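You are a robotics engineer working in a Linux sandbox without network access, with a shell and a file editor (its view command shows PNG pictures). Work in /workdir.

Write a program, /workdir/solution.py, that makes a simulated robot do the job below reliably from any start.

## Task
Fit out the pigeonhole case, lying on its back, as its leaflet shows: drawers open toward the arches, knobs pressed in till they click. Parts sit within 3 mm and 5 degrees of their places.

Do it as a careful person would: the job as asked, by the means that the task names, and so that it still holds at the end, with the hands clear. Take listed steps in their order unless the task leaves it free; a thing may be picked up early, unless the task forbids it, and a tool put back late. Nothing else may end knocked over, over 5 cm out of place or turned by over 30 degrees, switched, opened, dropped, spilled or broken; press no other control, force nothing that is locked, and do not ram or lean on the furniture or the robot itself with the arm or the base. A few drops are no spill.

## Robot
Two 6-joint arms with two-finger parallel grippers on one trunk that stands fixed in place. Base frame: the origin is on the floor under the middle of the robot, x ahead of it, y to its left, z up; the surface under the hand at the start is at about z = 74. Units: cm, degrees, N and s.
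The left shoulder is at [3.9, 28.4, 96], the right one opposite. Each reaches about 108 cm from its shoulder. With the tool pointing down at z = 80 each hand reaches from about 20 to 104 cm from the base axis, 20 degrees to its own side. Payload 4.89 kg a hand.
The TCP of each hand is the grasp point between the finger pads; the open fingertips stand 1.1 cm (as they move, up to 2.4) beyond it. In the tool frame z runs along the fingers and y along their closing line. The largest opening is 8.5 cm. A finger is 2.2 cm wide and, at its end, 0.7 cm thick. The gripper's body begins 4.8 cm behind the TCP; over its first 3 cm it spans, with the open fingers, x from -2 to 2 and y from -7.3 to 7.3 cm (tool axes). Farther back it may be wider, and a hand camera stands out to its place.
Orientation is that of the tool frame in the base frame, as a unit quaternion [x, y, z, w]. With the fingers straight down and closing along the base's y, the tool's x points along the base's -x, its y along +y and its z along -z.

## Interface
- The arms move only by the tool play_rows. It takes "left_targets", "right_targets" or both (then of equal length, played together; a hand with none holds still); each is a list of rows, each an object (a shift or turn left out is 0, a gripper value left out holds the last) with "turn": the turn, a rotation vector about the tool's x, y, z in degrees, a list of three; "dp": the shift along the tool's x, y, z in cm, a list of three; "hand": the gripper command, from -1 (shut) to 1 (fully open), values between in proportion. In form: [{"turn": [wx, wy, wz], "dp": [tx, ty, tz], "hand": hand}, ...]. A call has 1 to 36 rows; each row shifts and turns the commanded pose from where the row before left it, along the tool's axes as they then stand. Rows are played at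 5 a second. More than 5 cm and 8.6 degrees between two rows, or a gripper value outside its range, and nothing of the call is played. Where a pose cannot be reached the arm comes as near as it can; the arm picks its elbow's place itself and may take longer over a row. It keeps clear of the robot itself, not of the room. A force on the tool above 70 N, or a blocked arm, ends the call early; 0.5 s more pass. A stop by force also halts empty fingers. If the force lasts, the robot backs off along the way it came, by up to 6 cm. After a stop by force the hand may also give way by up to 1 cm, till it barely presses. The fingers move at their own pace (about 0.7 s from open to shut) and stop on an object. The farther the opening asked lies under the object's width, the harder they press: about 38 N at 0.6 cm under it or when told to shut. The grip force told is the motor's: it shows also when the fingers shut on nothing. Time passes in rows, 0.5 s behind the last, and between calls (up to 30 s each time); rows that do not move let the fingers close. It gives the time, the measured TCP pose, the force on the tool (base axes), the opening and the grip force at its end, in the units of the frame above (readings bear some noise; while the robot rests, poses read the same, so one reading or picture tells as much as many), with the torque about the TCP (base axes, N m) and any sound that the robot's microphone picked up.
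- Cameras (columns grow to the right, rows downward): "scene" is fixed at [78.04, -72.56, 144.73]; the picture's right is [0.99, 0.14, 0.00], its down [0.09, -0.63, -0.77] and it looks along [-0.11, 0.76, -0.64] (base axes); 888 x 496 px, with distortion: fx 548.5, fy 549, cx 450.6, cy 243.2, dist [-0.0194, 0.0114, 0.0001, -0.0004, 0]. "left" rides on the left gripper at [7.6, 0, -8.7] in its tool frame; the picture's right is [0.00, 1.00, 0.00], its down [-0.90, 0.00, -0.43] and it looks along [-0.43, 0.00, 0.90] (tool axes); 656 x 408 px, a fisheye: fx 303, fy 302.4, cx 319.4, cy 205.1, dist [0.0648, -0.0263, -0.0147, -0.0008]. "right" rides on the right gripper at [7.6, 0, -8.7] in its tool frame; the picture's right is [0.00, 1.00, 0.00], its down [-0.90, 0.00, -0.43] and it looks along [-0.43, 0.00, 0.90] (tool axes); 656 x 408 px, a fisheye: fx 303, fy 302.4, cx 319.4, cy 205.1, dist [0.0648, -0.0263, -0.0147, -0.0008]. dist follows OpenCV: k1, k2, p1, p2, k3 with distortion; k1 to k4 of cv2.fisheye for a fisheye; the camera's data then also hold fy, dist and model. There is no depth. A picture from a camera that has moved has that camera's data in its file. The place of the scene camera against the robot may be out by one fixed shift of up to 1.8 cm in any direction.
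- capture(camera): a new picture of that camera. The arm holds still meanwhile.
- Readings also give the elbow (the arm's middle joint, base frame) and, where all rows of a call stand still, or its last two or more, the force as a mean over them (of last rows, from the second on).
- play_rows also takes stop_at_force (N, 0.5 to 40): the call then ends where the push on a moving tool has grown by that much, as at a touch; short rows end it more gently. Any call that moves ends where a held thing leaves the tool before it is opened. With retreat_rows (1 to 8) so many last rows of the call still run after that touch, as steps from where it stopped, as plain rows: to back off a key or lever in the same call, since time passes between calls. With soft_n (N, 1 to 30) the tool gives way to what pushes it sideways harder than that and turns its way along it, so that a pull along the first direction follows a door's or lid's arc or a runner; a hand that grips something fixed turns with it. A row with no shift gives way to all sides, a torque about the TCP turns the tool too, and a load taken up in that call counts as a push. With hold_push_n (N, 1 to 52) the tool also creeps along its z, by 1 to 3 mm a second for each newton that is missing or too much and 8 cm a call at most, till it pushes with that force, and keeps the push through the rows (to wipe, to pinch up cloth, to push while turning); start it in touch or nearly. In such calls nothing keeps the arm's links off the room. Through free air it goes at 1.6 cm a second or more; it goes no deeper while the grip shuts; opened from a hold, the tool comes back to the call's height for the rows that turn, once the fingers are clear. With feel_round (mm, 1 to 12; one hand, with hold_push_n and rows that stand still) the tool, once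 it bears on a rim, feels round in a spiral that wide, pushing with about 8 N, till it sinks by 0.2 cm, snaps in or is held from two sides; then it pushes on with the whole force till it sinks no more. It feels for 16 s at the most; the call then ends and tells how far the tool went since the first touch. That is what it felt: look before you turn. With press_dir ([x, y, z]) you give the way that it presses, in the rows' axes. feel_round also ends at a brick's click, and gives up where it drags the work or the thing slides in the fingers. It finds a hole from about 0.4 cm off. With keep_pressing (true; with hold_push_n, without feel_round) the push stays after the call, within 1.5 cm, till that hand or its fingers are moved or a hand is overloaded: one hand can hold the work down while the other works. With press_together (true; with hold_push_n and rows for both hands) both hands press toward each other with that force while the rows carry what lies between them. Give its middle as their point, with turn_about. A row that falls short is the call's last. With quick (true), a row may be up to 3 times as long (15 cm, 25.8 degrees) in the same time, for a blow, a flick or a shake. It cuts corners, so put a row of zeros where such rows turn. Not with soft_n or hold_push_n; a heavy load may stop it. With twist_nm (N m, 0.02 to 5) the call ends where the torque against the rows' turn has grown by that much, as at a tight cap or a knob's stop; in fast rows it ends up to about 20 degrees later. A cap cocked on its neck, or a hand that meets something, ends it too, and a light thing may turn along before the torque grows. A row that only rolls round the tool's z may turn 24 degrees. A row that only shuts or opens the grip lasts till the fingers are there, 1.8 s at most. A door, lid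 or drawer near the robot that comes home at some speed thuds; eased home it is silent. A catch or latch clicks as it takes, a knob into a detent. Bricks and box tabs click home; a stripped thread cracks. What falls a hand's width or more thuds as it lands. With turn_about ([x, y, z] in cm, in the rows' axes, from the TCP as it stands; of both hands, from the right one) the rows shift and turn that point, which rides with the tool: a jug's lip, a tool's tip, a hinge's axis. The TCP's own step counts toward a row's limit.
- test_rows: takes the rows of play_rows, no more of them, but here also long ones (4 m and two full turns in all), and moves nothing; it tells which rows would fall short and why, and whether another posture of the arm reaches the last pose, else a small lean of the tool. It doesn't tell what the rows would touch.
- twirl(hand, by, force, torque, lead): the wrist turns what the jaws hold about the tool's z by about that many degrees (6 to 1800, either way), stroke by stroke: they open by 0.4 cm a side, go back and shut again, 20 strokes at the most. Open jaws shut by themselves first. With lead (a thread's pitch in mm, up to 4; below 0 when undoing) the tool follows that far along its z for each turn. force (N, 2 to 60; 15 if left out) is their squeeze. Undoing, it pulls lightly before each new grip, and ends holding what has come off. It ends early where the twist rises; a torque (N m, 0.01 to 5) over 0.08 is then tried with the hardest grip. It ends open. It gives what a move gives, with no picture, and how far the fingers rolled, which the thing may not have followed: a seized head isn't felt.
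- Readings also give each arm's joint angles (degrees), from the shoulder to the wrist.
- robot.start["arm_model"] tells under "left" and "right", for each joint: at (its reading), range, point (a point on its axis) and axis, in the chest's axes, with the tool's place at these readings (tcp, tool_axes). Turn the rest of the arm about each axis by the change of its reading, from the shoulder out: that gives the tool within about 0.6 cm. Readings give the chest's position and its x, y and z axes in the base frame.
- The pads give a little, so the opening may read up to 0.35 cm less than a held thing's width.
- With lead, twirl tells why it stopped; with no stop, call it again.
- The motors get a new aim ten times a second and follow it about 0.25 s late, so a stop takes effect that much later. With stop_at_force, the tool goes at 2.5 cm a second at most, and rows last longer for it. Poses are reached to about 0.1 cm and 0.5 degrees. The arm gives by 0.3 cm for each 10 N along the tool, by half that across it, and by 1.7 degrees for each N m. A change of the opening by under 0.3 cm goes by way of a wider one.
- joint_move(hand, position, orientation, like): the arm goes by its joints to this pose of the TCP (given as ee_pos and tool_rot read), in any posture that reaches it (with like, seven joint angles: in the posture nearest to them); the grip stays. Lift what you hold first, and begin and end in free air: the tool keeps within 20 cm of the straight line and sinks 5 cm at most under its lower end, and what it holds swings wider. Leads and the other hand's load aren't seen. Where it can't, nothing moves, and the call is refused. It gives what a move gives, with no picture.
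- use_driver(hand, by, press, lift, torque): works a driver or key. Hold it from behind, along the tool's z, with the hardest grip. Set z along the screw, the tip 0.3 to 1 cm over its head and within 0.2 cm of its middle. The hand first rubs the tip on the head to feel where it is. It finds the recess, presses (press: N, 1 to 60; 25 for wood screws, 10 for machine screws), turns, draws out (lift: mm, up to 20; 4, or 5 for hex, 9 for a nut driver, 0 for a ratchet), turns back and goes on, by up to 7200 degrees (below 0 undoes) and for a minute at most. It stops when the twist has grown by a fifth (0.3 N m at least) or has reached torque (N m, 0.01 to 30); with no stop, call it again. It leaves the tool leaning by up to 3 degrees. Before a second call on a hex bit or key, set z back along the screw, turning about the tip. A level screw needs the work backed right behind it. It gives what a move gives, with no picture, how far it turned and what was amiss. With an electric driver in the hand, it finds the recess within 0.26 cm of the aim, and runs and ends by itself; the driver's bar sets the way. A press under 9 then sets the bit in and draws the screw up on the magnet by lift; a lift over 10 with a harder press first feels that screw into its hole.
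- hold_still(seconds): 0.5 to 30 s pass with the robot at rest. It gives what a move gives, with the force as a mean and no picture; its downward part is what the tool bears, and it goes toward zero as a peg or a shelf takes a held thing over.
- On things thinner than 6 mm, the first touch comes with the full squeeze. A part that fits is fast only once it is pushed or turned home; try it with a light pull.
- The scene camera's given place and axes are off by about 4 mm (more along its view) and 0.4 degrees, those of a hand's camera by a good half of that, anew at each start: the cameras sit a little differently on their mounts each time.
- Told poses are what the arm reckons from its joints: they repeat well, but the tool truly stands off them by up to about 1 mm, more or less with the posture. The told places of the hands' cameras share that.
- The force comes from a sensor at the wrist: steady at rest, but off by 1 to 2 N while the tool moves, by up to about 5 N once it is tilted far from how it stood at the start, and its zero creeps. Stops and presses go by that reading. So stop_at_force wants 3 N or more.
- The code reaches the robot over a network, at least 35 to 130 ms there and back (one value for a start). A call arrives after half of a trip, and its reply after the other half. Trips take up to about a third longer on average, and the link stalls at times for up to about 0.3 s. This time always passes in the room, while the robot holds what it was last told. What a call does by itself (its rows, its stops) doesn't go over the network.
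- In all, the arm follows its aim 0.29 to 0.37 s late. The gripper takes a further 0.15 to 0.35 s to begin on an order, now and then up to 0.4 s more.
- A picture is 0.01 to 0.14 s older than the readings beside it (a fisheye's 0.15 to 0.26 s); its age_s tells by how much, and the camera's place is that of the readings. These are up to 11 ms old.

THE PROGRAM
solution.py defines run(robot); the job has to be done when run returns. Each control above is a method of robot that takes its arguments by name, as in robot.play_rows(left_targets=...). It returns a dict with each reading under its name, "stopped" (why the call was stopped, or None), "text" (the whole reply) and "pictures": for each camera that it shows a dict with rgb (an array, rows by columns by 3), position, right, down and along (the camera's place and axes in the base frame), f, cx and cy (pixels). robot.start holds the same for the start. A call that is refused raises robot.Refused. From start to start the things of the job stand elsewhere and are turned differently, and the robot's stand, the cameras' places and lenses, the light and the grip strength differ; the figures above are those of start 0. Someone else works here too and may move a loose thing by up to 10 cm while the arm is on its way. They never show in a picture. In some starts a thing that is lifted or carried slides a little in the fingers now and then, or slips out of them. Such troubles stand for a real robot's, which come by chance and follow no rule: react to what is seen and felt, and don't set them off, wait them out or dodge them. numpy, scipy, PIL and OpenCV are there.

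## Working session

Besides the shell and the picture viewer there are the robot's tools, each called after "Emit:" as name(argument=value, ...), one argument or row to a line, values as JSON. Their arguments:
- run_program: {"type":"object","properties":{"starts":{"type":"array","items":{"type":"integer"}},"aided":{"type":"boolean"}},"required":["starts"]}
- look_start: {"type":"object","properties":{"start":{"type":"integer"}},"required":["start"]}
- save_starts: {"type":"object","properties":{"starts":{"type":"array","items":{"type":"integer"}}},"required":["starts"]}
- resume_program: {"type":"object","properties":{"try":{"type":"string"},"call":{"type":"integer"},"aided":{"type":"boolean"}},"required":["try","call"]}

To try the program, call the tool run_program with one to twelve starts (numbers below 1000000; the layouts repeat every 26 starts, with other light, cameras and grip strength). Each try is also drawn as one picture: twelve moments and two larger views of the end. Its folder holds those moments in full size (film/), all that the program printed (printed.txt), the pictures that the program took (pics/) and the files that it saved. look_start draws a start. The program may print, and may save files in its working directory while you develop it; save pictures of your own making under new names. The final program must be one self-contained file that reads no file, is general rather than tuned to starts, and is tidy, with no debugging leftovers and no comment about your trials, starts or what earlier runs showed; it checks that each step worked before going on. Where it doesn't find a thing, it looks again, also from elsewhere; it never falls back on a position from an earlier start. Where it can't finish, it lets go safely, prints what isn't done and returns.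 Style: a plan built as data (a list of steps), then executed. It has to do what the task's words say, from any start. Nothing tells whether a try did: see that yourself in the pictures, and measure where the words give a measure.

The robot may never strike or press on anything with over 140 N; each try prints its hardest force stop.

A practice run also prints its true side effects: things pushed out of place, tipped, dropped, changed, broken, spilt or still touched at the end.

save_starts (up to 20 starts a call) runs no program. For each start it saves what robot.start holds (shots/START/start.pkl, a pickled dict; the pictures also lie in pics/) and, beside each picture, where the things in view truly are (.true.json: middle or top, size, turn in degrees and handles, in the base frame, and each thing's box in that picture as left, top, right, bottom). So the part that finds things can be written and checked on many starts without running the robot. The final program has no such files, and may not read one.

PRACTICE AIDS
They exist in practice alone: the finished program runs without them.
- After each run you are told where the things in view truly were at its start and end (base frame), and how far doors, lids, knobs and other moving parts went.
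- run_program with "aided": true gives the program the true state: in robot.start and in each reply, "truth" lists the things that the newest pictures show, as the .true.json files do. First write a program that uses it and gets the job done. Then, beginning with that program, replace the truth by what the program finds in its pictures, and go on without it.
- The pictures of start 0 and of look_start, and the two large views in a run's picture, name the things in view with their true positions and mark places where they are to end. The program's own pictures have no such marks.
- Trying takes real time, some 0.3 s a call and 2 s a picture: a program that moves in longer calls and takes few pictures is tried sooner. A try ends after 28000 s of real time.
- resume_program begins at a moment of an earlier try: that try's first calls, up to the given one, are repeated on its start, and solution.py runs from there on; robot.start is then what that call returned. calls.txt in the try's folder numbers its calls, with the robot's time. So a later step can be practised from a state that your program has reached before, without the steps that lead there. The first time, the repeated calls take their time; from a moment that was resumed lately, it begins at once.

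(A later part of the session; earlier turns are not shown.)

```bash
cd /workdir; python3 -c "
import json,pickle
import numpy as np
for i in range(26):
    seen={}
    for c in ['scene','left','right']:
        for t in json.load(open(f'shots/{i}/pics/000_{c}.true.json'))['things']:
            seen[(t['name'],tuple(t['centre']))]=t
    d=pickle.load(open(f'shots/{i}/start.pkl','rb'))
    print('start',i,'L',d['left_ee_pos'],d['left_tool_rot'],'R',d['right_ee_pos'],d['right_tool_rot'],'chest',d['chest position'], 'names',sorted(set(k[0] for k in seen)-{'pigeonhole case','grooved divider','shelf slat','stamp drawer','arched valance'}))
    for n in ['pigeonhole case','grooved divider','shelf slat','stamp drawer','arched valance']:
        print('    ',n[:10],' '.join('(%.0f,%.0f,%.0f)'%(t['centre'][0],t['centre'][1],t['yaw']) for k,t in seen.items() if k[0]==n), set(t['foot_top_z'][0] for k,t in seen.items() if k[0]==n))
" > layouts.txt; grep -A1 start layouts.txt | grep -v '^--' | cut -c1-200; head -24 layouts.txt
```

```text
start 0 L [61.38, 19.82, 104.76] [0.001, 1.0, 0.0, 0.001] R [59.84, -20.22, 111.81] [0.0, 1.0, 0.0, 0.0] chest [0.0, 0.0, 96.0] names []
     pigeonhole (65,13,-45) {74.3}
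start 1 L [63.27, 22.98, 102.99] [0.0, 1.0, 0.0, -0.001] R [64.8, -37.36, 108.82] [0.0, 1.0, 0.0, 0.0] chest [-0.01, 0.0, 96.0] names []
     pigeonhole (72,6,-45) {74.3}
start 2 L [60.49, 43.98, 102.72] [0.0, 1.0, 0.0, 0.0] R [60.13, -13.38, 109.84] [0.0, 1.0, 0.0, 0.0] chest [-0.01, -0.0, 96.0] names []
     pigeonhole (68,24,-45) {74.3}
start 3 L [62.6, 17.83, 105.94] [0.0, 1.0, 0.0, 0.001] R [65.04, -33.0, 109.34] [0.0, 1.0, 0.0, 0.0] chest [-0.01, 0.01, 96.01] names []
     pigeonhole (68,10,-54) {74.3}
start 4 L [56.21, 29.18, 105.58] [0.0, 1.0, 0.0, 0.001] R [50.25, -24.78, 111.69] [0.0, 1.0, 0.0, 0.0] chest [-0.0, -0.0, 96.01] names []
     pigeonhole (75,12,154) {74.3}
start 5 L [52.63, 19.37, 107.57] [-0.001, 1.0, 0.0, 0.0] R [63.3, -21.51, 109.59] [0.0, 1.0, 0.0, 0.0] chest [0.0, -0.0, 96.01] names []
     pigeonhole (64,6,-46) {74.3}
start 6 L [55.97, -3.35, 102.88] [0.0, 1.0, 0.0, 0.0] R [35.06, -89.28, 106.4] [0.0, 1.0, 0.001, 0.0] chest [0.01, -0.01, 96.0] names []
     pigeonhole (60,-52,-90) {74.3}
start 7 L [47.3, -4.2, 110.75] [0.0, 1.0, 0.0, 0.001] R [40.41, -45.4, 111.34] [0.0, 1.0, 0.0, 0.0] chest [-0.01, 0.01, 96.0] names []
     pigeonhole (50,-37,-90) {74.3}
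start 8 L [53.3, 30.33, 110.4] [0.0, 1.0, 0.0, 0.0] R [59.37, -16.11, 109.87] [0.0, 1.0, -0.001, 0.0] chest [-0.0, 0.01, 95.98] names []
     pigeonhole (69,21,125) {74.3}
start 9 L [64.34, 34.5, 102.91] [0.0, 1.0, 0.0, 0.0] R [66.44, -21.65, 101.13] [0.0, 1.0, 0.0, 0.0] chest [-0.02, 0.02, 95.99] names []
     pigeonhole (68,16,-45) {74.3}
start 10 L [38.06, -7.41, 108.91] [0.0, 1.0, 0.0, 0.0] R [42.3, -47.96, 106.37] [0.0, 1.0, 0.0, 0.0] chest [-0.0, 0.01, 96.01] names []
     pigeonhole (50,-32,-90) {74.3}
start 11 L [53.73, 15.92, 105.99] [0.0, 1.0, 0.0, 0.0] R [65.35, -34.21, 111.32] [0.001, 1.0, 0.0, 0.0] chest [0.02, -0.01, 96.0] names []
     pigeonhole (73,10,-58) {74.3}
start 12 L [52.45, 19.8, 101.78] [-0.001, 1.0, 0.0, 0.0] R [65.11, -30.34, 104.05] [0.0, 1.0, 0.0, 0.001] chest [0.01, 0.01, 95.99] names []
     pigeonhole (68,9,-45) {74.3}
start 13 L [55.5, -8.11, 103.61] [-0.001, 1.0, 0.0, 0.0] R [45.39, -53.3, 110.25] [0.0, 1.0, 0.0, 0.001] chest [-0.0, -0.01, 96.0] names []
     pigeonhole (55,-32,-90) {74.3}
start 14 L [52.79, 18.86, 109.82] [0.0, 1.0, 0.0, 0.0] R [67.21, -42.04, 101.53] [0.0, 1.0, 0.0, 0.0] chest [0.01, 0.01, 96.0] names []
     pigeonhole (72,6,-45) {74.3}
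start 15 L [52.43, 19.72, 109.66] [-0.001, 1.0, 0.0, 0.0] R [59.1, -36.01, 103.96] [0.0, 1.0, 0.0, 0.0] chest [0.0, -0.01, 96.0] names []
     pigeonhole (68,2,-45) {74.3}
start 16 L [63.2, 37.45, 101.59] [0.0, 1.0, -0.001, 0.0] R [54.39, -25.11, 107.96] [0.0, 1.0, 0.0, 0.0] chest [-0.01, 0.0, 96.0] names []
     pigeonhole (70,22,119) {74.3}
start 17 L [61.46, 30.34, 106.93] [0.0, 1.0, 0.0, 0.001] R [67.29, -26.5, 101.4] [0.0, 1.0, 0.0, 0.0] chest [0.0, -0.0, 96.0] names []
     pigeonhole (68,15,-68) {74.3}
start 18 L [60.53, 9.79, 106.56] [-0.002, 1.0, -0.002, -0.002] R [47.36, -39.65, 111.07] [0.001, 1.0, 0.0, 0.001] chest [-0.0, 0.01, 96.01] names []
     pigeonhole (70,3,149) {74.3}
start 19 L [55.28, 9.24, 101.54] [0.0, 1.0, 0.0, 0.0] R [46.28, -31.64, 111.97] [0.0, 1.0, 0.0, 0.001] chest [0.02, 0.0, 96.0] names []
     pigeonhole (68,-5,-47) {74.3}
start 20 L [57.6, 34.26, 105.33] [-0.002, 1.0, 0.002, -0.001] R [53.69, -16.08, 111.03] [0.0, 1.0, 0.0, 0.0] chest [-0.0, 0.01, 96.0] names []
     pigeonhole (74,18,144) {74.3}
start 21 L [56.29, 28.64, 111.73] [0.0, 1.0, 0.0, 0.0] R [52.93, -18.64, 102.73] [0.001, 1.0, 0.001, 0.0] chest [0.0, 0.0, 95.99] names []
     pigeonhole (70,20,-57) {74.3}
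start 22 L [62.04, 24.1, 104.92] [0.0, 1.0, 0.0, 0.0] R [54.1, -34.31, 103.9] [0.0, 1.0, 0.0, 0.0] chest [-0.01, 0.03, 96.01] names []
     pigeonhole (73,9,-55) {74.3}
start 23 L [64.98, 22.53, 104.11] [0.0, 1.0, 0.0, 0.0] R [52.97, -18.35, 111.54] [0.0, 1.0, -0.001, 0.0] chest [-0.02, 0.02, 96.01] names []
     pigeonhole (68,9,-45) {74.3}
start 24 L [55.2, 9.72, 105.7] [0.001, 1.0, 0.0, 0.001] R [58.41, -36.04, 111.93] [-0.001, 1.0, 0.0, 0.0] chest [-0.0, 0.01, 95.99] names []
     pigeonhole (73,0,140) {74.3}
start 25 L [56.01, -2.18, 104.0] [-0.001, 1.0, 0.0, 0.0] R [47.73, -49.7, 107.55] [0.0, 1.0, 0.0, 0.0] chest [-0.0, 0.01, 96.0] names []
     pigeonhole (50,-38,-90) {74.3}
start 0 L [61.38, 19.82, 104.76] [0.001, 1.0, 0.0, 0.001] R [59.84, -20.22, 111.81] [0.0, 1.0, 0.0, 0.0] chest [0.0, 0.0, 96.0] names []
     pigeonhole (65,13,-45) {74.3}
     grooved di (42,37,-45) (45,34,-45) (49,30,-45) {74.4}
     shelf slat (80,-9,-45) (83,-6,-45) (86,-3,-45) (89,-0,-45) {74.4}
     stamp draw (29,25,-107) (40,10,38) (34,18,-55) (49,1,127) {74.0}
     arched val (47,14,128) (62,-16,-10) (59,-4,-30) (74,-9,137) {74.0}
start 1 L [63.27, 22.98, 102.99] [0.0, 1.0, 0.0, -0.001] R [64.8, -37.36, 108.82] [0.0, 1.0, 0.0, 0.0] chest [-0.01, 0.0, 96.0] names []
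     pigeonhole (72,6,-45) {74.3}
     grooved di (49,30,-45) (52,26,-45) (56,23,-45) {74.4}
     shelf slat (87,-16,-45) (90,-13,-45) (93,-10,-45) (96,-7,-45) {74.4}
     stamp draw (34,12,-36) (43,15,167) (45,4,137) (79,20,-28) {74.0}
     arched val (61,-15,-9) (57,-1,99) (65,-9,-42) (75,-15,-24) {74.0}
start 2 L [60.49, 43.98, 102.72] [0.0, 1.0, 0.0, 0.0] R [60.13, -13.38, 109.84] [0.0, 1.0, 0.0, 0.0] chest [-0.01, -0.0, 96.0] names []
     pigeonhole (68,24,-45) {74.3}
     grooved di (46,48,-45) (49,44,-45) (52,41,-45) {74.4}
     shelf slat (83,1,-45) (86,4,-45) (89,7,-45) (93,10,-45) {74.4}
     stamp draw (37,36,73) (35,27,-37) (44,29,122) (47,17,7) {74.0}
     arched val (58,4,-4) (69,-5,-46) (64,8,-37) (73,0,-42) {74.0}
start 3 L [62.6, 17.83, 105.94] [0.0, 1.0, 0.0, 0.001] R [65.04, -33.0, 109.34] [0.0, 1.0, 0.0, 0.0] chest [-0.01, 0.01, 96.01] names []
     pigeonhole (68,10,-54) {74.3}
     grooved di (42,30,-45) (45,26,-45) (49,23,-45) {74.4}
     shelf slat (80,-16,-45) (83,-13,-45) (86,-10,-45) (89,-7,-45) {74.4}
     stamp draw (29,18,-94) (36,11,-123) (46,1,33) (51,-10,-13) {74.0}
     arched val (55,-3,132) (64,-23,-126) (61,-10,-46) (70,-19,-54) {74.0}
```

Emit:
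look_start(
  start=4,
)

```text
time: 0.0
left_ee_pos: [56.21, 29.18, 105.58]
left_tool_rot: [0.0, 1.0, 0.0, 0.001]
left_ft_force: [0.0, 0.0, 0.0]
left_wrist_torque: [0.0, 0.0, 0.0]
left_grip_width: 8.51
left_grasp_force: 0.0
left_joint angles: [-0.6, 2.4, 0.0, 100.3, 102.8, 90.0, -0.7]
left_elbow: [7.8, 41.31, 138.51]
right_ee_pos: [50.25, -24.78, 111.69]
right_tool_rot: [0.0, 1.0, 0.0, 0.0]
right_ft_force: [0.0, 0.0, 0.0]
right_wrist_torque: [0.0, 0.0, 0.0]
right_grip_width: 8.51
right_grasp_force: 0.1
right_joint angles: [4.9, -4.8, 0.0, 98.4, 93.6, 90.0, 4.8]
right_elbow: [2.41, -41.61, 138.32]
chest position: [-0.0, -0.0, 96.01]
chest axes: [[1.0, 0.0, 0.0], [0.0, 1.0, 0.0], [0.0, 0.0, 1.0]]
pictures: runs/003_start4/pics/000_scene.png, runs/003_start4/pics/000_right.png, runs/003_start4/pics/000_left.png
```

View /workdir/runs/003_start4/pics/000_scene.png

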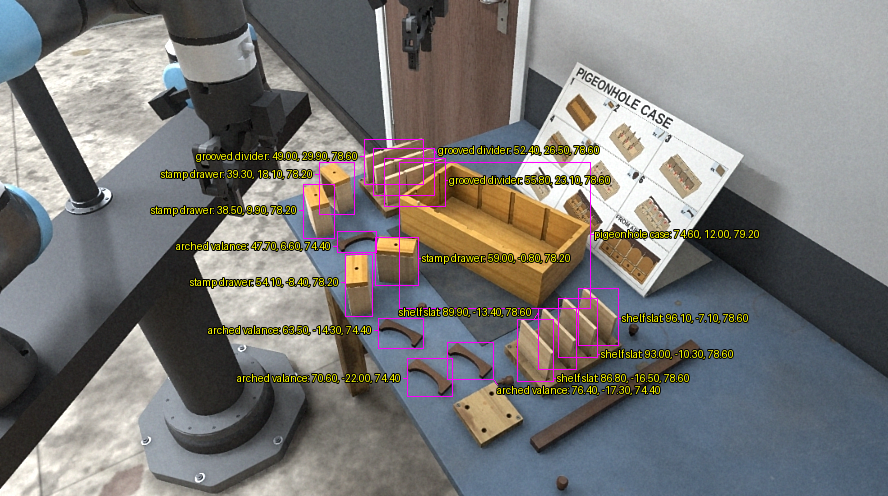

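```bash
cd /workdir; cat > plotlay.py <<'E'
import json,pickle,numpy as np,cv2
ims=[]
for i in range(26):
    seen={}
    for c in ['scene','left','right']:
        for t in json.load(open(f'shots/{i}/pics/000_{c}.true.json'))['things']:
            seen[(t['name'],tuple(t['centre']))]=t
    d=pickle.load(open(f'shots/{i}/start.pkl','rb'))
    im=np.full((240,340,3),255,np.uint8)
    f=lambda x,y:(int(130-y*2),int(235-x*2))
    for t in seen.values():
        a=np.radians(t['yaw']);R=np.array([[np.cos(a),-np.sin(a)],[np.sin(a),np.cos(a)]])
        P=np.array([[1,1],[1,-1],[-1,-1],[-1,1]])*np.array(t['size'][:2])/2@R.T+t['centre'][:2]
        cv2.polylines(im,[np.array([f(*p) for p in P])],True,(0,0,0))
    for h in ['left','right']: cv2.circle(im,f(*d[h+'_ee_pos'][:2]),4,(0,0,255),-1)
    for y in (42,-42,0): cv2.circle(im,f(6,y),4,(255,0,0),-1)
    cv2.circle(im,f(*d['pictures']['scene']['position'][:2]),4,(0,150,0),-1)
    cv2.putText(im,str(i),(5,20),0,.7,(0,0,0)); cv2.rectangle(im,(0,0),(339,239),(200,200,200))
    ims.append(im)
ims+= [ims[0]*0]*4
cv2.imwrite('pics/lay.png',np.vstack([np.hstack(ims[5*k:5*k+5]) for k in range(6)]))
E
python3 plotlay.py
```

```text
(no output)
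```

View /workdir/pics/lay.png

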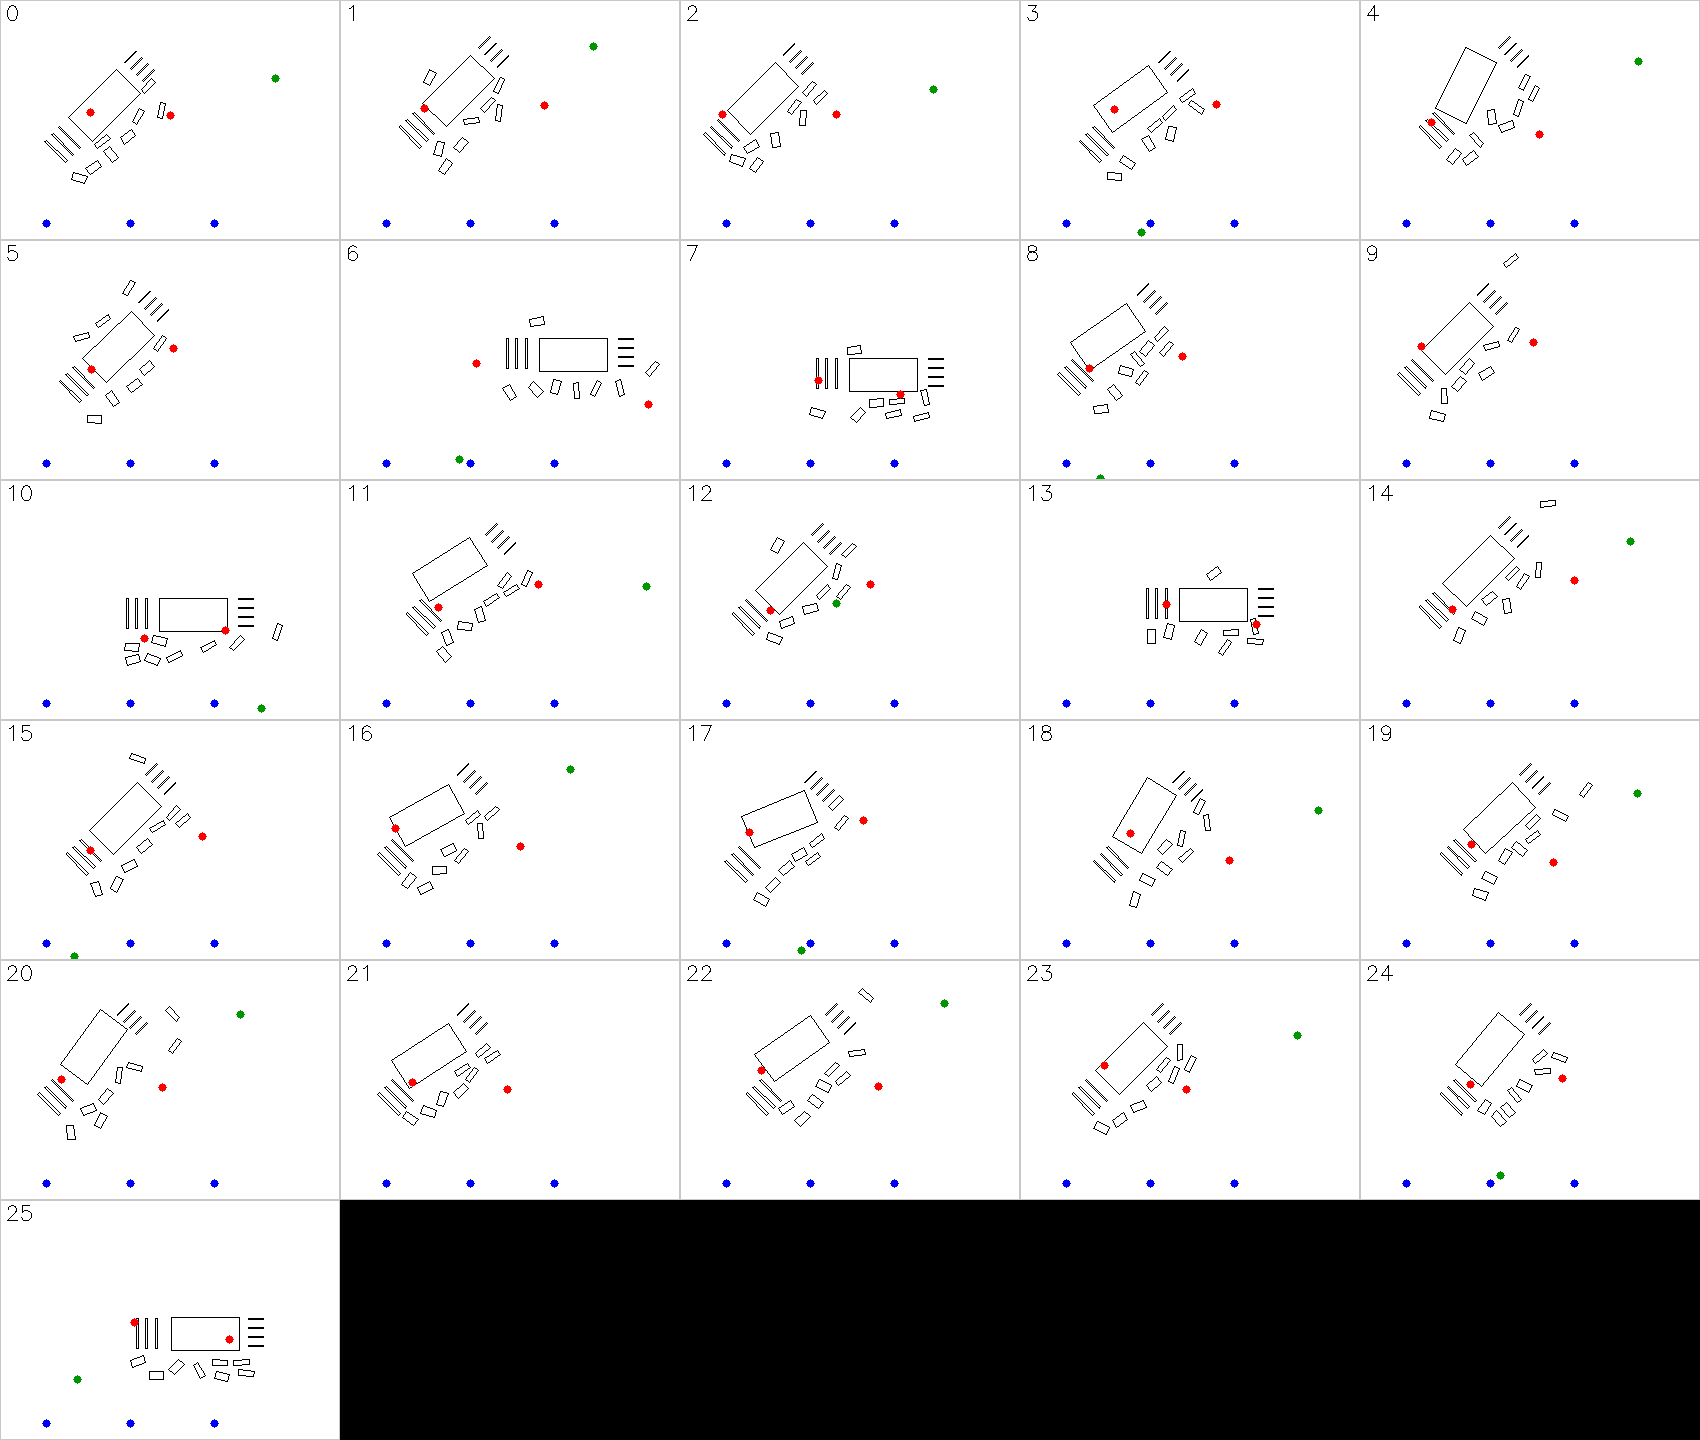

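```bash
mkdir -p /workdir/dev; cd /workdir; cat > dev/base.py <<'E'
import numpy as np, cv2, pickle, time
from scipy.spatial.transform import Rotation as Rot

def cam_R(c): return np.array([c['right'],c['down'],c['along']],float)
def project(c,P):
    Q=(np.asarray(P,float)-c['position'])@cam_R(c).T
    x,y,z=Q[...,0],Q[...,1],Q[...,2]; k=c['dist']
    if c['model']=='fisheye':
        r=np.hypot(x,y)+1e-12; t=np.arctan2(r,z); t2=t*t
        s=t*(1+t2*(k[0]+t2*(k[1]+t2*(k[2]+t2*k[3]))))/r
        return np.stack([c['f']*x*s+c['cx'],c['fy']*y*s+c['cy']],-1)
    x=x/z;y=y/z;r2=x*x+y*y;s=1+r2*(k[0]+r2*(k[1]+r2*k[4]))
    return np.stack([c['f']*(x*s+2*k[2]*x*y+k[3]*(r2+2*x*x))+c['cx'],c['fy']*(y*s+k[2]*(r2+2*y*y)+2*k[3]*x*y)+c['cy']],-1)
def ray(c,uv):
    uv=np.asarray(uv,float).reshape(-1,1,2)
    K=np.array([[c['f'],0,c['cx']],[0,c['fy'],c['cy']],[0,0,1]])
    d=np.array(c['dist'],float)
    n=(cv2.fisheye.undistortPoints(uv,K,d) if c['model']=='fisheye' else cv2.undistortPoints(uv,K,d)).reshape(-1,2)
    v=np.c_[n,np.ones(len(n))]@cam_R(c)
    return v/np.linalg.norm(v,axis=1,keepdims=True)
def onz(c,uv,z):
    v=ray(c,uv); p=np.array(c['position'])
    return p+v*((z-p[2])/v[:,2:3])
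def down(yaw,pitch=0):
    return (Rot.from_euler('z',yaw,degrees=True)*Rot.from_quat([0,1,0,0])*Rot.from_euler('y',pitch,degrees=True)).as_matrix()
class Arm:
    def __init__(s,robot,hand):
        s.robot=robot;s.hand=hand;s.last=robot.start;s.n=0
    @property
    def p(s): return np.array(s.last[s.hand+'_ee_pos'])
    @property
    def R(s): return Rot.from_quat(s.last[s.hand+'_tool_rot']).as_matrix()
    def rows(s,p,R,step=4.0,turn=8.0,p0=None,R0=None):
        p0=s.p if p0 is None else p0; R0=s.R if R0 is None else R0
        p=np.array(p,float)
        w=Rot.from_matrix(R0.T@R).as_rotvec()
        n=max(1,int(np.ceil(max(np.linalg.norm(p-p0)/step,np.degrees(np.linalg.norm(w))/turn))))
        out=[];Rk=R0
        for i in range(n):
            out.append({'dp':(Rk.T@((p-p0)/n)).tolist(),'turn':np.degrees(w/n).tolist()})
            Rk=Rk@Rot.from_rotvec(w/n).as_matrix()
        return out
    def play(s,rows,**kw):
        for i in range(0,len(rows),36):
            s.last=s.robot.play_rows(**{s.hand+'_targets':rows[i:i+36]},**kw)
        return s.last
    def go(s,p,R=None,step=4.0,**kw):
        R=s.R if R is None else R
        r=s.play(s.rows(p,R,step),**kw)
        print('go',s.hand,np.round(p,2),'err',np.round(s.p-p,2),'rot',np.round(np.degrees(Rot.from_matrix(R.T@s.R).as_rotvec()),2),r['stopped'],'t',r['time'],list(r['pictures']))
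        return r
    def snap(s,name,cam=None):
        cam=cam or s.hand
        r=s.robot.capture(camera=cam)
        c=dict(r['pictures'][cam]); c['tcp']=s.p; c['R']=s.R; c['truth']=r.get('truth')
        pickle.dump(c,open(name+'.pkl','wb'))
        cv2.imwrite(name+'.png',c['rgb'][...,::-1])
        return r
E
python3 -c "
import sys; sys.path.insert(0,'dev')
from base import *
d=pickle.load(open('shots/0/start.pkl','rb'))['pictures']
s=d['scene']
print(onz(s,[[455,178],[598,258],[648,222]],74))
def tri(obs):
    A=np.zeros((3,3));b=np.zeros(3)
    for c,uv in obs:
        v=ray(c,uv)[0];M=np.eye(3)-np.outer(v,v);A+=M;b+=M@c['position']
    return np.linalg.solve(A,b)
print(tri([(s,[501,52]),(d['left'],[613,317])]), tri([(s,[598,258]),(d['left'],[268,316])]),onz(d['left'],[[452,139]],74))
print('knobs',onz(s,[[363,297],[430,286],[592,329],[650,357]],75.5))
print('rail',onz(s,[[507,424],[657,319]],75))
print('block',onz(s,[[477,368]],75))
"
```

```text
[[ 63.9779282   35.56770379  74.        ]
 [ 95.46004968  11.18567186  74.        ]
 [106.76839115  24.42818389  74.        ]]
[72.45779483 49.43637671 99.85907067] [95.18822327 10.55260644 74.3130582 ] [[62.32361385 38.25470152 74.        ]]
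knobs [[ 53.24856451  -6.95859218  75.5       ]
 [ 64.50806999  -2.57881008  75.5       ]
 [ 92.9182001   -8.9515682   75.5       ]
 [101.71313085 -13.63905358  75.5       ]]
rail [[ 79.9851977  -28.31069183  75.        ]
 [104.19486589  -4.6861854   75.        ]]
block [[ 74.74142461 -19.12254438  75.        ]]
```

```bash
cd /workdir; cat dev/base.py > solution.py; cat >> solution.py <<'E'
CAM=np.array([7.6,0,-8.7])
def run(robot):
    L=Arm(robot,'left');R=Arm(robot,'right')
    r=R.go([50,-50,112]); print(r['text'])
    a=np.array([63,37.5,74.]);b=np.array([95.3,11,74.]);up=np.array([9.5,11.9,25.9])
    yaw=np.degrees(np.arctan2(up[1],up[0]))
    f=np.array([up[0],up[1],0]);f/=np.linalg.norm(f)
    for pitch in (35,-35):
        Rt=down(yaw,pitch)
        if Rt[:,2]@f>0: break
    v=f*np.sin(np.radians(50))-np.array([0,0,1])*np.cos(np.radians(50))
    for k,(i,j) in enumerate([(0,0),(1,0),(2,0),(2,1),(1,1),(0,1),(0,2),(1,2),(2,2)]):
        c=a+(b-a)*(i+.5)/3+up*(0.9-0.88*(j+.5)/3)
        p=c-17*v-Rt@CAM
        if k==0: L.go([58,25,108],Rt)
        L.go(p,Rt); r=L.snap(f'leaf{3*j+i+1}')
    print(r['text'])
    L.go(L.p+[-5,-5,14]); 
    def over(A,x,y,z,yaw,name):
        Rt=down(yaw); A.go([x,y,z],Rt); A.snap(name)
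    over(L,65,13,102,45,'case0')
    ex=np.array([1,-1])/2**.5;ey=np.array([1,1])/2**.5;c=np.array([64.9,12.9])
    for k,s in enumerate((-9,9)):
        over(L,*(c+s*ex+5*ey),92,45,f'case{k+1}')
    over(L,*(c),92,-45,'case3')
    over(L,*(c-6*ex),92,-45,'case4')
    over(L,47,36,92,45,'div')
    over(L,47,32,92,-45,'div2')
    over(L,45,8,92,0,'drawer')
    L.go([50,35,110],down(0))
    R.go([70,-15,100]);
    over(R,63,-4,84,0,'val')
    R.go([70,-15,92]);
    over(R,87,-3,92,45,'slat')
    over(R,94,-16,92,-45,'rail')
    over(R,100,-12,82,0,'knob')
    R.go([85,-15,100]);
E
```

```text
(no output)
```

Emit:
run_program(
  starts=[0],
  aided=true,
)

```text
start 0: the program ran to its end; ended at 59 s after 49 calls; force stops 0; side effects: none; picture: runs/004_start0/film.png
truly, at the start (base frame, cm): pigeonhole case middle [64.9, 12.9, 79.2], turned -45.0 degrees; grooved divider middle [41.9, 37.0, 78.6], turned -45.0 degrees; grooved divider middle [45.3, 33.6, 78.6], turned -45.0 degrees; grooved divider middle [48.7, 30.2, 78.6], turned -45.0 degrees; shelf slat middle [79.7, -9.4, 78.6], turned -45.0 degrees; stamp drawer middle [28.6, 25.4, 78.2], turned -107.0 degrees; arched valance middle [46.8, 13.8, 74.4], turned 128.0 degrees; shelf slat middle [82.8, -6.3, 78.6], turned -45.0 degrees; stamp drawer middle [40.2, 9.5, 78.2], turned 38.0 degrees; arched valance middle [62.2, -15.7, 74.4], turned -10.0 degrees; shelf slat middle [85.9, -3.2, 78.6], turned -45.0 degrees; stamp drawer middle [33.9, 18.2, 78.2], turned -55.0 degrees; arched valance middle [59.2, -4.2, 74.4], turned -30.0 degrees; shelf slat middle [89.0, -0.1, 78.6], turned -45.0 degrees; stamp drawer middle [49.1, 1.0, 78.2], turned 127.0 degrees; arched valance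 middle [74.5, -9.1, 74.4], turned 137.0 degrees
truly, at the end (base frame, cm): pigeonhole case middle [64.9, 12.9, 79.2], turned -45.0 degrees; grooved divider middle [41.9, 37.0, 78.6], turned -45.0 degrees; grooved divider middle [45.3, 33.6, 78.6], turned -45.0 degrees; grooved divider middle [48.7, 30.2, 78.6], turned -45.0 degrees; shelf slat middle [79.7, -9.4, 78.6], turned -45.0 degrees; stamp drawer middle [28.6, 25.4, 78.2], turned -107.0 degrees; arched valance middle [46.8, 13.8, 74.4], turned 128.0 degrees; shelf slat middle [82.8, -6.3, 78.6], turned -45.0 degrees; stamp drawer middle [40.2, 9.5, 78.2], turned 38.0 degrees; arched valance middle [62.2, -15.7, 74.4], turned -10.0 degrees; shelf slat middle [85.9, -3.2, 78.6], turned -45.0 degrees; stamp drawer middle [33.9, 18.2, 78.2], turned -55.0 degrees; arched valance middle [59.2, -4.2, 74.4], turned -30.0 degrees; shelf slat middle [89.0, -0.1, 78.6], turned -45.0 degrees; stamp drawer middle [49.1, 1.0, 78.2], turned 127.0 degrees; arched valance middle [74.5, -9.1, 74.4], turned 137.0 degrees
 about the tool's z of: [200.0, -140.0]
chest position: [0.0, 0.0, 96.0]
chest axes: [[1.0, -0.0001, 0.0], [0.0001, 1.0, 0.0], [0.0, 0.0, 1.0]]
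go left [ 58  25 108] err [0.01 0.   0.01] rot [ 0.17 -0.04 -0.12] None t 4.7 []
go left [ 74.41  40.64 101.67] err [-0.07  0.04 -0.02] rot [-0.1   0.34  0.02] None t 6.6 []
go left [ 85.18  31.8  101.67] err [ 0.01 -0.01 -0.06] rot [-0.3   0.13 -0.08] None t 8.4 []
go left [ 95.95  22.97 101.67] err [-0.02 -0.03  0.02] rot [ 0.   -0.15  0.04] None t 10.0 []
go left [93.16 19.48 94.07] err [0.03 0.08 0.05] rot [ 0.24 -0.4  -0.03] None t 11.4 []
go left [82.39 28.31 94.07] err [-0.   -0.07 -0.02] rot [ 0.18 -0.1   0.26] None t 13.2 []
go left [71.63 37.15 94.07] err [0.01 0.01 0.11] rot [-0.06  0.24  0.01] None t 14.8 []
go left [68.84 33.65 86.48] err [-0.04 -0.06 -0.01] rot [-0.22  0.01  0.  ] None t 16.3 []
go left [79.61 24.82 86.48] err [-0.01  0.04 -0.06] rot [ 0.04  0.29 -0.03] None t 17.9 []
go left [90.37 15.99 86.48] err [ 0.01 -0.03  0.  ] rot [ 0.14 -0.03 -0.22] None t 19.6 []
taken
go left [ 85.38  10.96 100.48] err [-0.01  0.01  0.  ] rot [ 0.18 -0.07  0.05] None t 21.2 []
go left [ 65  13 102] err [ 0.01 -0.04  0.07] rot [-0.27 -0.24  0.23] None t 23.1 []
go left [62.07 22.8  92.  ] err [-0.05  0.01 -0.01] rot [ 0.02  0.26 -0.39] None t 24.7 []
go left [74.8  10.07 92.  ] err [-0.06 -0.07 -0.09] rot [-0.11 -0.04  0.08] None t 26.7 []
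go left [64.9 12.9 92. ] err [0.08 0.01 0.1 ] rot [ 0.02 -0.26  0.03] None t 30.0 []
go left [60.66 17.14 92.  ] err [-0.05 -0.03 -0.01] rot [ 0.09  0.21 -0.08] None t 31.2 []
go left [47 36 92] err [0.01 0.   0.  ] rot [ 0.34 -0.23  0.23] None t 34.4 []
go left [47 32 92] err [0.07 0.05 0.01] rot [-0.12  0.3  -0.23] None t 37.6 []
go left [45  8 92] err [-0.04 -0.05  0.07] rot [0.   0.11 0.11] None t 40.0 []
go left [ 50  35 110] err [-0.03  0.17 -0.06] rot [0.34 0.   0.11] None t 42.6 []
go right [ 70 -15 100] err [-0.03 -0.06 -0.22] rot [0.23 0.11 0.  ] None t 46.5 []
go right [63 -4 84] err [ 0.02 -0.01  0.02] rot [0.11 0.   0.  ] None t 48.5 []
go right [ 70 -15  92] err [-0.04  0.06 -0.01] rot [-0.11  0.    0.  ] None t 51.1 []
go right [87 -3 92] err [ 0.12 -0.05  0.  ] rot [-0.04  0.11  0.08] None t 54.1 []
go right [ 94 -16  92] err [-3.68  6.4  -0.14] rot [ -0.35  -0.24 -45.11] None t 56.5 []
go right [100 -12  82] err [-9.35  2.23  9.45] rot [-0.23 -0.57 -0.11] None t 57.5 []
go right [ 85 -15 100] err [ 0.02 -0.01 -0.01] rot [-0.11 -0.    0.  ] None t 59.0 []
```

```bash
cd /workdir; ls runs/004_start0 runs/004_start0/pics | head -90 | tr '\n' ' '; head -30 runs/004_start0/printed.txt; head -5 runs/004_start0/calls.txt | cut -c1-300; tail -12 runs/004_start0/calls.txt | cut -c1-400
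```

```text
runs/004_start0: calls.txt case0.pkl case0.png case1.pkl case1.png case2.pkl case2.png case3.pkl case3.png case4.pkl case4.png div.pkl div.png div2.pkl div2.png drawer.pkl drawer.png film film.png knob.pkl knob.png leaf1.pkl leaf1.png leaf2.pkl leaf2.png leaf3.pkl leaf3.png leaf4.pkl leaf4.png leaf5.pkl leaf5.png leaf6.pkl leaf6.png leaf7.pkl leaf7.png leaf8.pkl leaf8.png leaf9.pkl leaf9.png pics printed.txt rail.pkl rail.png slat.pkl slat.png solution.py val.pkl val.png  runs/004_start0/pics: 000_left.json 000_left.png 000_right.json 000_right.png 000_scene.json 000_scene.png 005_left.json 005_left.png 007_left.json 007_left.png 009_left.json 009_left.png 011_left.json 011_left.png 014_left.json 014_left.png 016_left.json 016_left.png 018_left.json 018_left.png 020_left.json 020_left.png 023_left.json 023_left.png 026_left.json 026_left.png 029_left.json 029_left.png 031_left.json 031_left.png 034_left.json 034_left.png 036_left.json 036_left.png 038_left.json 038_left.png 041_left.json 041_left.png 043_left.json go right [ 50 -50 112] err [-0.09 -0.03 -0.01] rot [-0.23 -0.11  0.  ] None t 2.4 []
time: 2.4
left_ee_pos: [61.38, 19.83, 104.77]
left_tool_rot: [0.001, 1.0, 0.0, 0.001]
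left_ft_force: [1.1, -0.3, 0.9]
left_wrist_torque: [0.02, 0.15, 0.01]
left_grip_width: 8.51
left_grasp_force: 0.0
left_joint angles: [8.8, 13.3, 0.0, 89.0, 102.4, 90.0, 8.7]
left_elbow: [15.59, 39.79, 137.41]
right_ee_pos: [49.91, -50.03, 111.99]
right_tool_rot: [0.0, 1.0, 0.002, 0.001]
right_ft_force: [0.7, 0.6, 0.7]
right_wrist_torque: [-0.09, 0.11, -0.01]
right_grip_width: 8.51
right_grasp_force: 0.1
right_joint angles: [-27.9, -8.9, 0.0, 101.5, 92.6, 89.8, -27.9]
right_elbow: [0.51, -38.28, 137.98]
right joints allow a turn about the tool's z of: [200.0, -140.0]
chest position: [0.0, 0.0, 96.0]
chest axes: [[1.0, -0.0001, 0.0], [0.0001, 1.0, 0.0], [0.0, 0.0, 1.0]]
go left [ 58  25 108] err [0.01 0.   0.01] rot [ 0.17 -0.04 -0.12] None t 4.7 []
go left [ 74.41  40.64 101.67] err [-0.07  0.04 -0.02] rot [-0.1   0.34  0.02] None t 6.6 []
go left [ 85.18  31.8  101.67] err [ 0.01 -0.01 -0.06] rot [-0.3   0.13 -0.08] None t 8.4 []
go left [ 95.95  22.97 101.67] err [-0.02 -0.03  0.02] rot [ 0.   -0.15  0.04] None t 10.0 []
go left [93.16 19.48 94.07] err [0.03 0.08 0.05] rot [ 0.24 -0.4  -0.03] None t 11.4 []
go left [82.39 28.31 94.07] err [-0.   -0.07 -0.02] rot [ 0.18 -0.1   0.26] None t 13.2 []
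go left [71.63 37.15 94.07] err [0.01 0.01 0.11] rot [-0.06  0.24  0.01] None t 14.8 []
go left [68.84 33.65 86.48] err [-0.04 -0.06 -0.01] rot [-0.22  0.01  0.  ] None t 16.3 []
go left [79.61 24.82 86.48] err [-0.01  0.04 -0.06] rot [ 0.04  0.29 -0.03] None t 17.9 []
1 2.4 s play_rows
2 4.7 s play_rows
3 6.6 s play_rows
4 6.7 s capture
5 8.4 s play_rows
38 42.6 s play_rows
39 46.5 s play_rows
40 48.5 s play_rows
41 48.6 s capture
42 51.1 s play_rows
43 54.1 s play_rows
44 54.1 s capture
45 56.5 s play_rows
46 56.5 s capture
47 57.5 s play_rows
48 57.5 s capture
49 59.0 s play_rows
```

```bash
cd /workdir; python3 -c "
import cv2, numpy as np
ims=[cv2.imread(f'runs/004_start0/leaf{i}.png')[::-1,::-1][100:,90:570] for i in range(1,10)]
ims=[cv2.resize(i,None,fx=1.35,fy=1.35,interpolation=cv2.INTER_CUBIC) for i in ims]
cv2.imwrite('pics/a.png',np.vstack([np.hstack(ims[3*k:3*k+3]) for k in range(3)]))
"
```

```text
(no output)
```

View /workdir/pics/a.png

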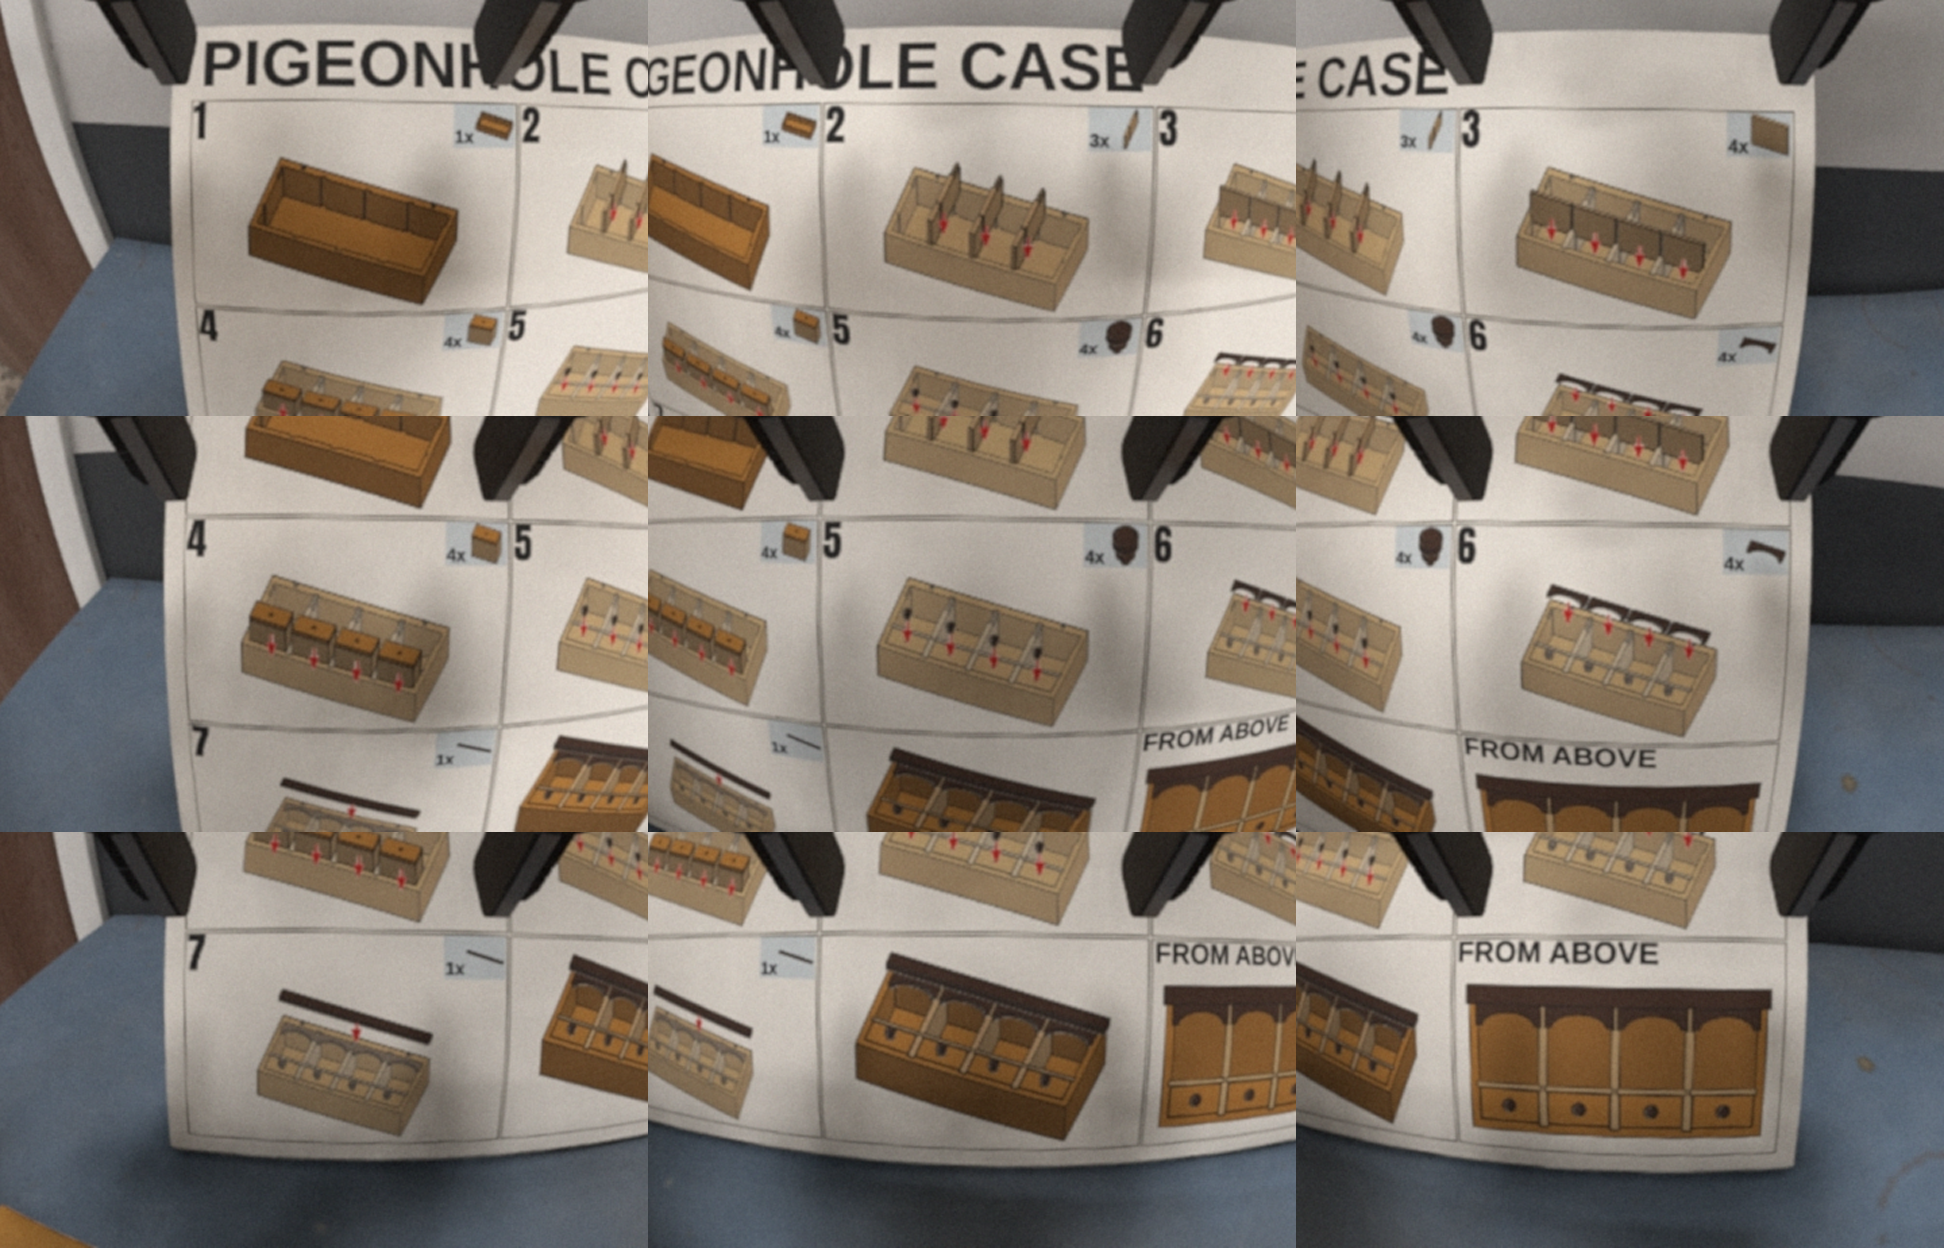

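```bash
cd /workdir; cat > dev/mont.py <<'E'
import sys,cv2,numpy as np
def mont(files,cols=2,s=1.4,out='pics/a.png',crop=None,gamma=0.8):
    ims=[]
    for f in files:
        i=cv2.imread(f) if isinstance(f,str) else f
        if crop: i=i[crop[1]:crop[3],crop[0]:crop[2]]
        i=cv2.resize(i,None,fx=s,fy=s,interpolation=cv2.INTER_CUBIC)
        i=(255*(i/255.)**gamma).astype(np.uint8)
        if isinstance(f,str): cv2.putText(i,f.split('/')[-1],(4,14),0,.5,(0,255,255))
        ims.append(i)
    while len(ims)%cols: ims.append(ims[0]*0)
    cv2.imwrite(out,np.vstack([np.hstack(ims[k:k+cols]) for k in range(0,len(ims),cols)]))
if __name__=='__main__':
    mont(sys.argv[3:],int(sys.argv[1]),float(sys.argv[2]))
E
d=runs/004_start0; python3 dev/mont.py 2 1.45 $d/case0.png $d/case1.png $d/case3.png $d/case4.png; cp pics/a.png pics/b.png;  python3 dev/mont.py 2 1.45 $d/div.png $d/div2.png $d/drawer.png $d/val.png $d/slat.png $d/knob.png
```

```text
(no output)
```

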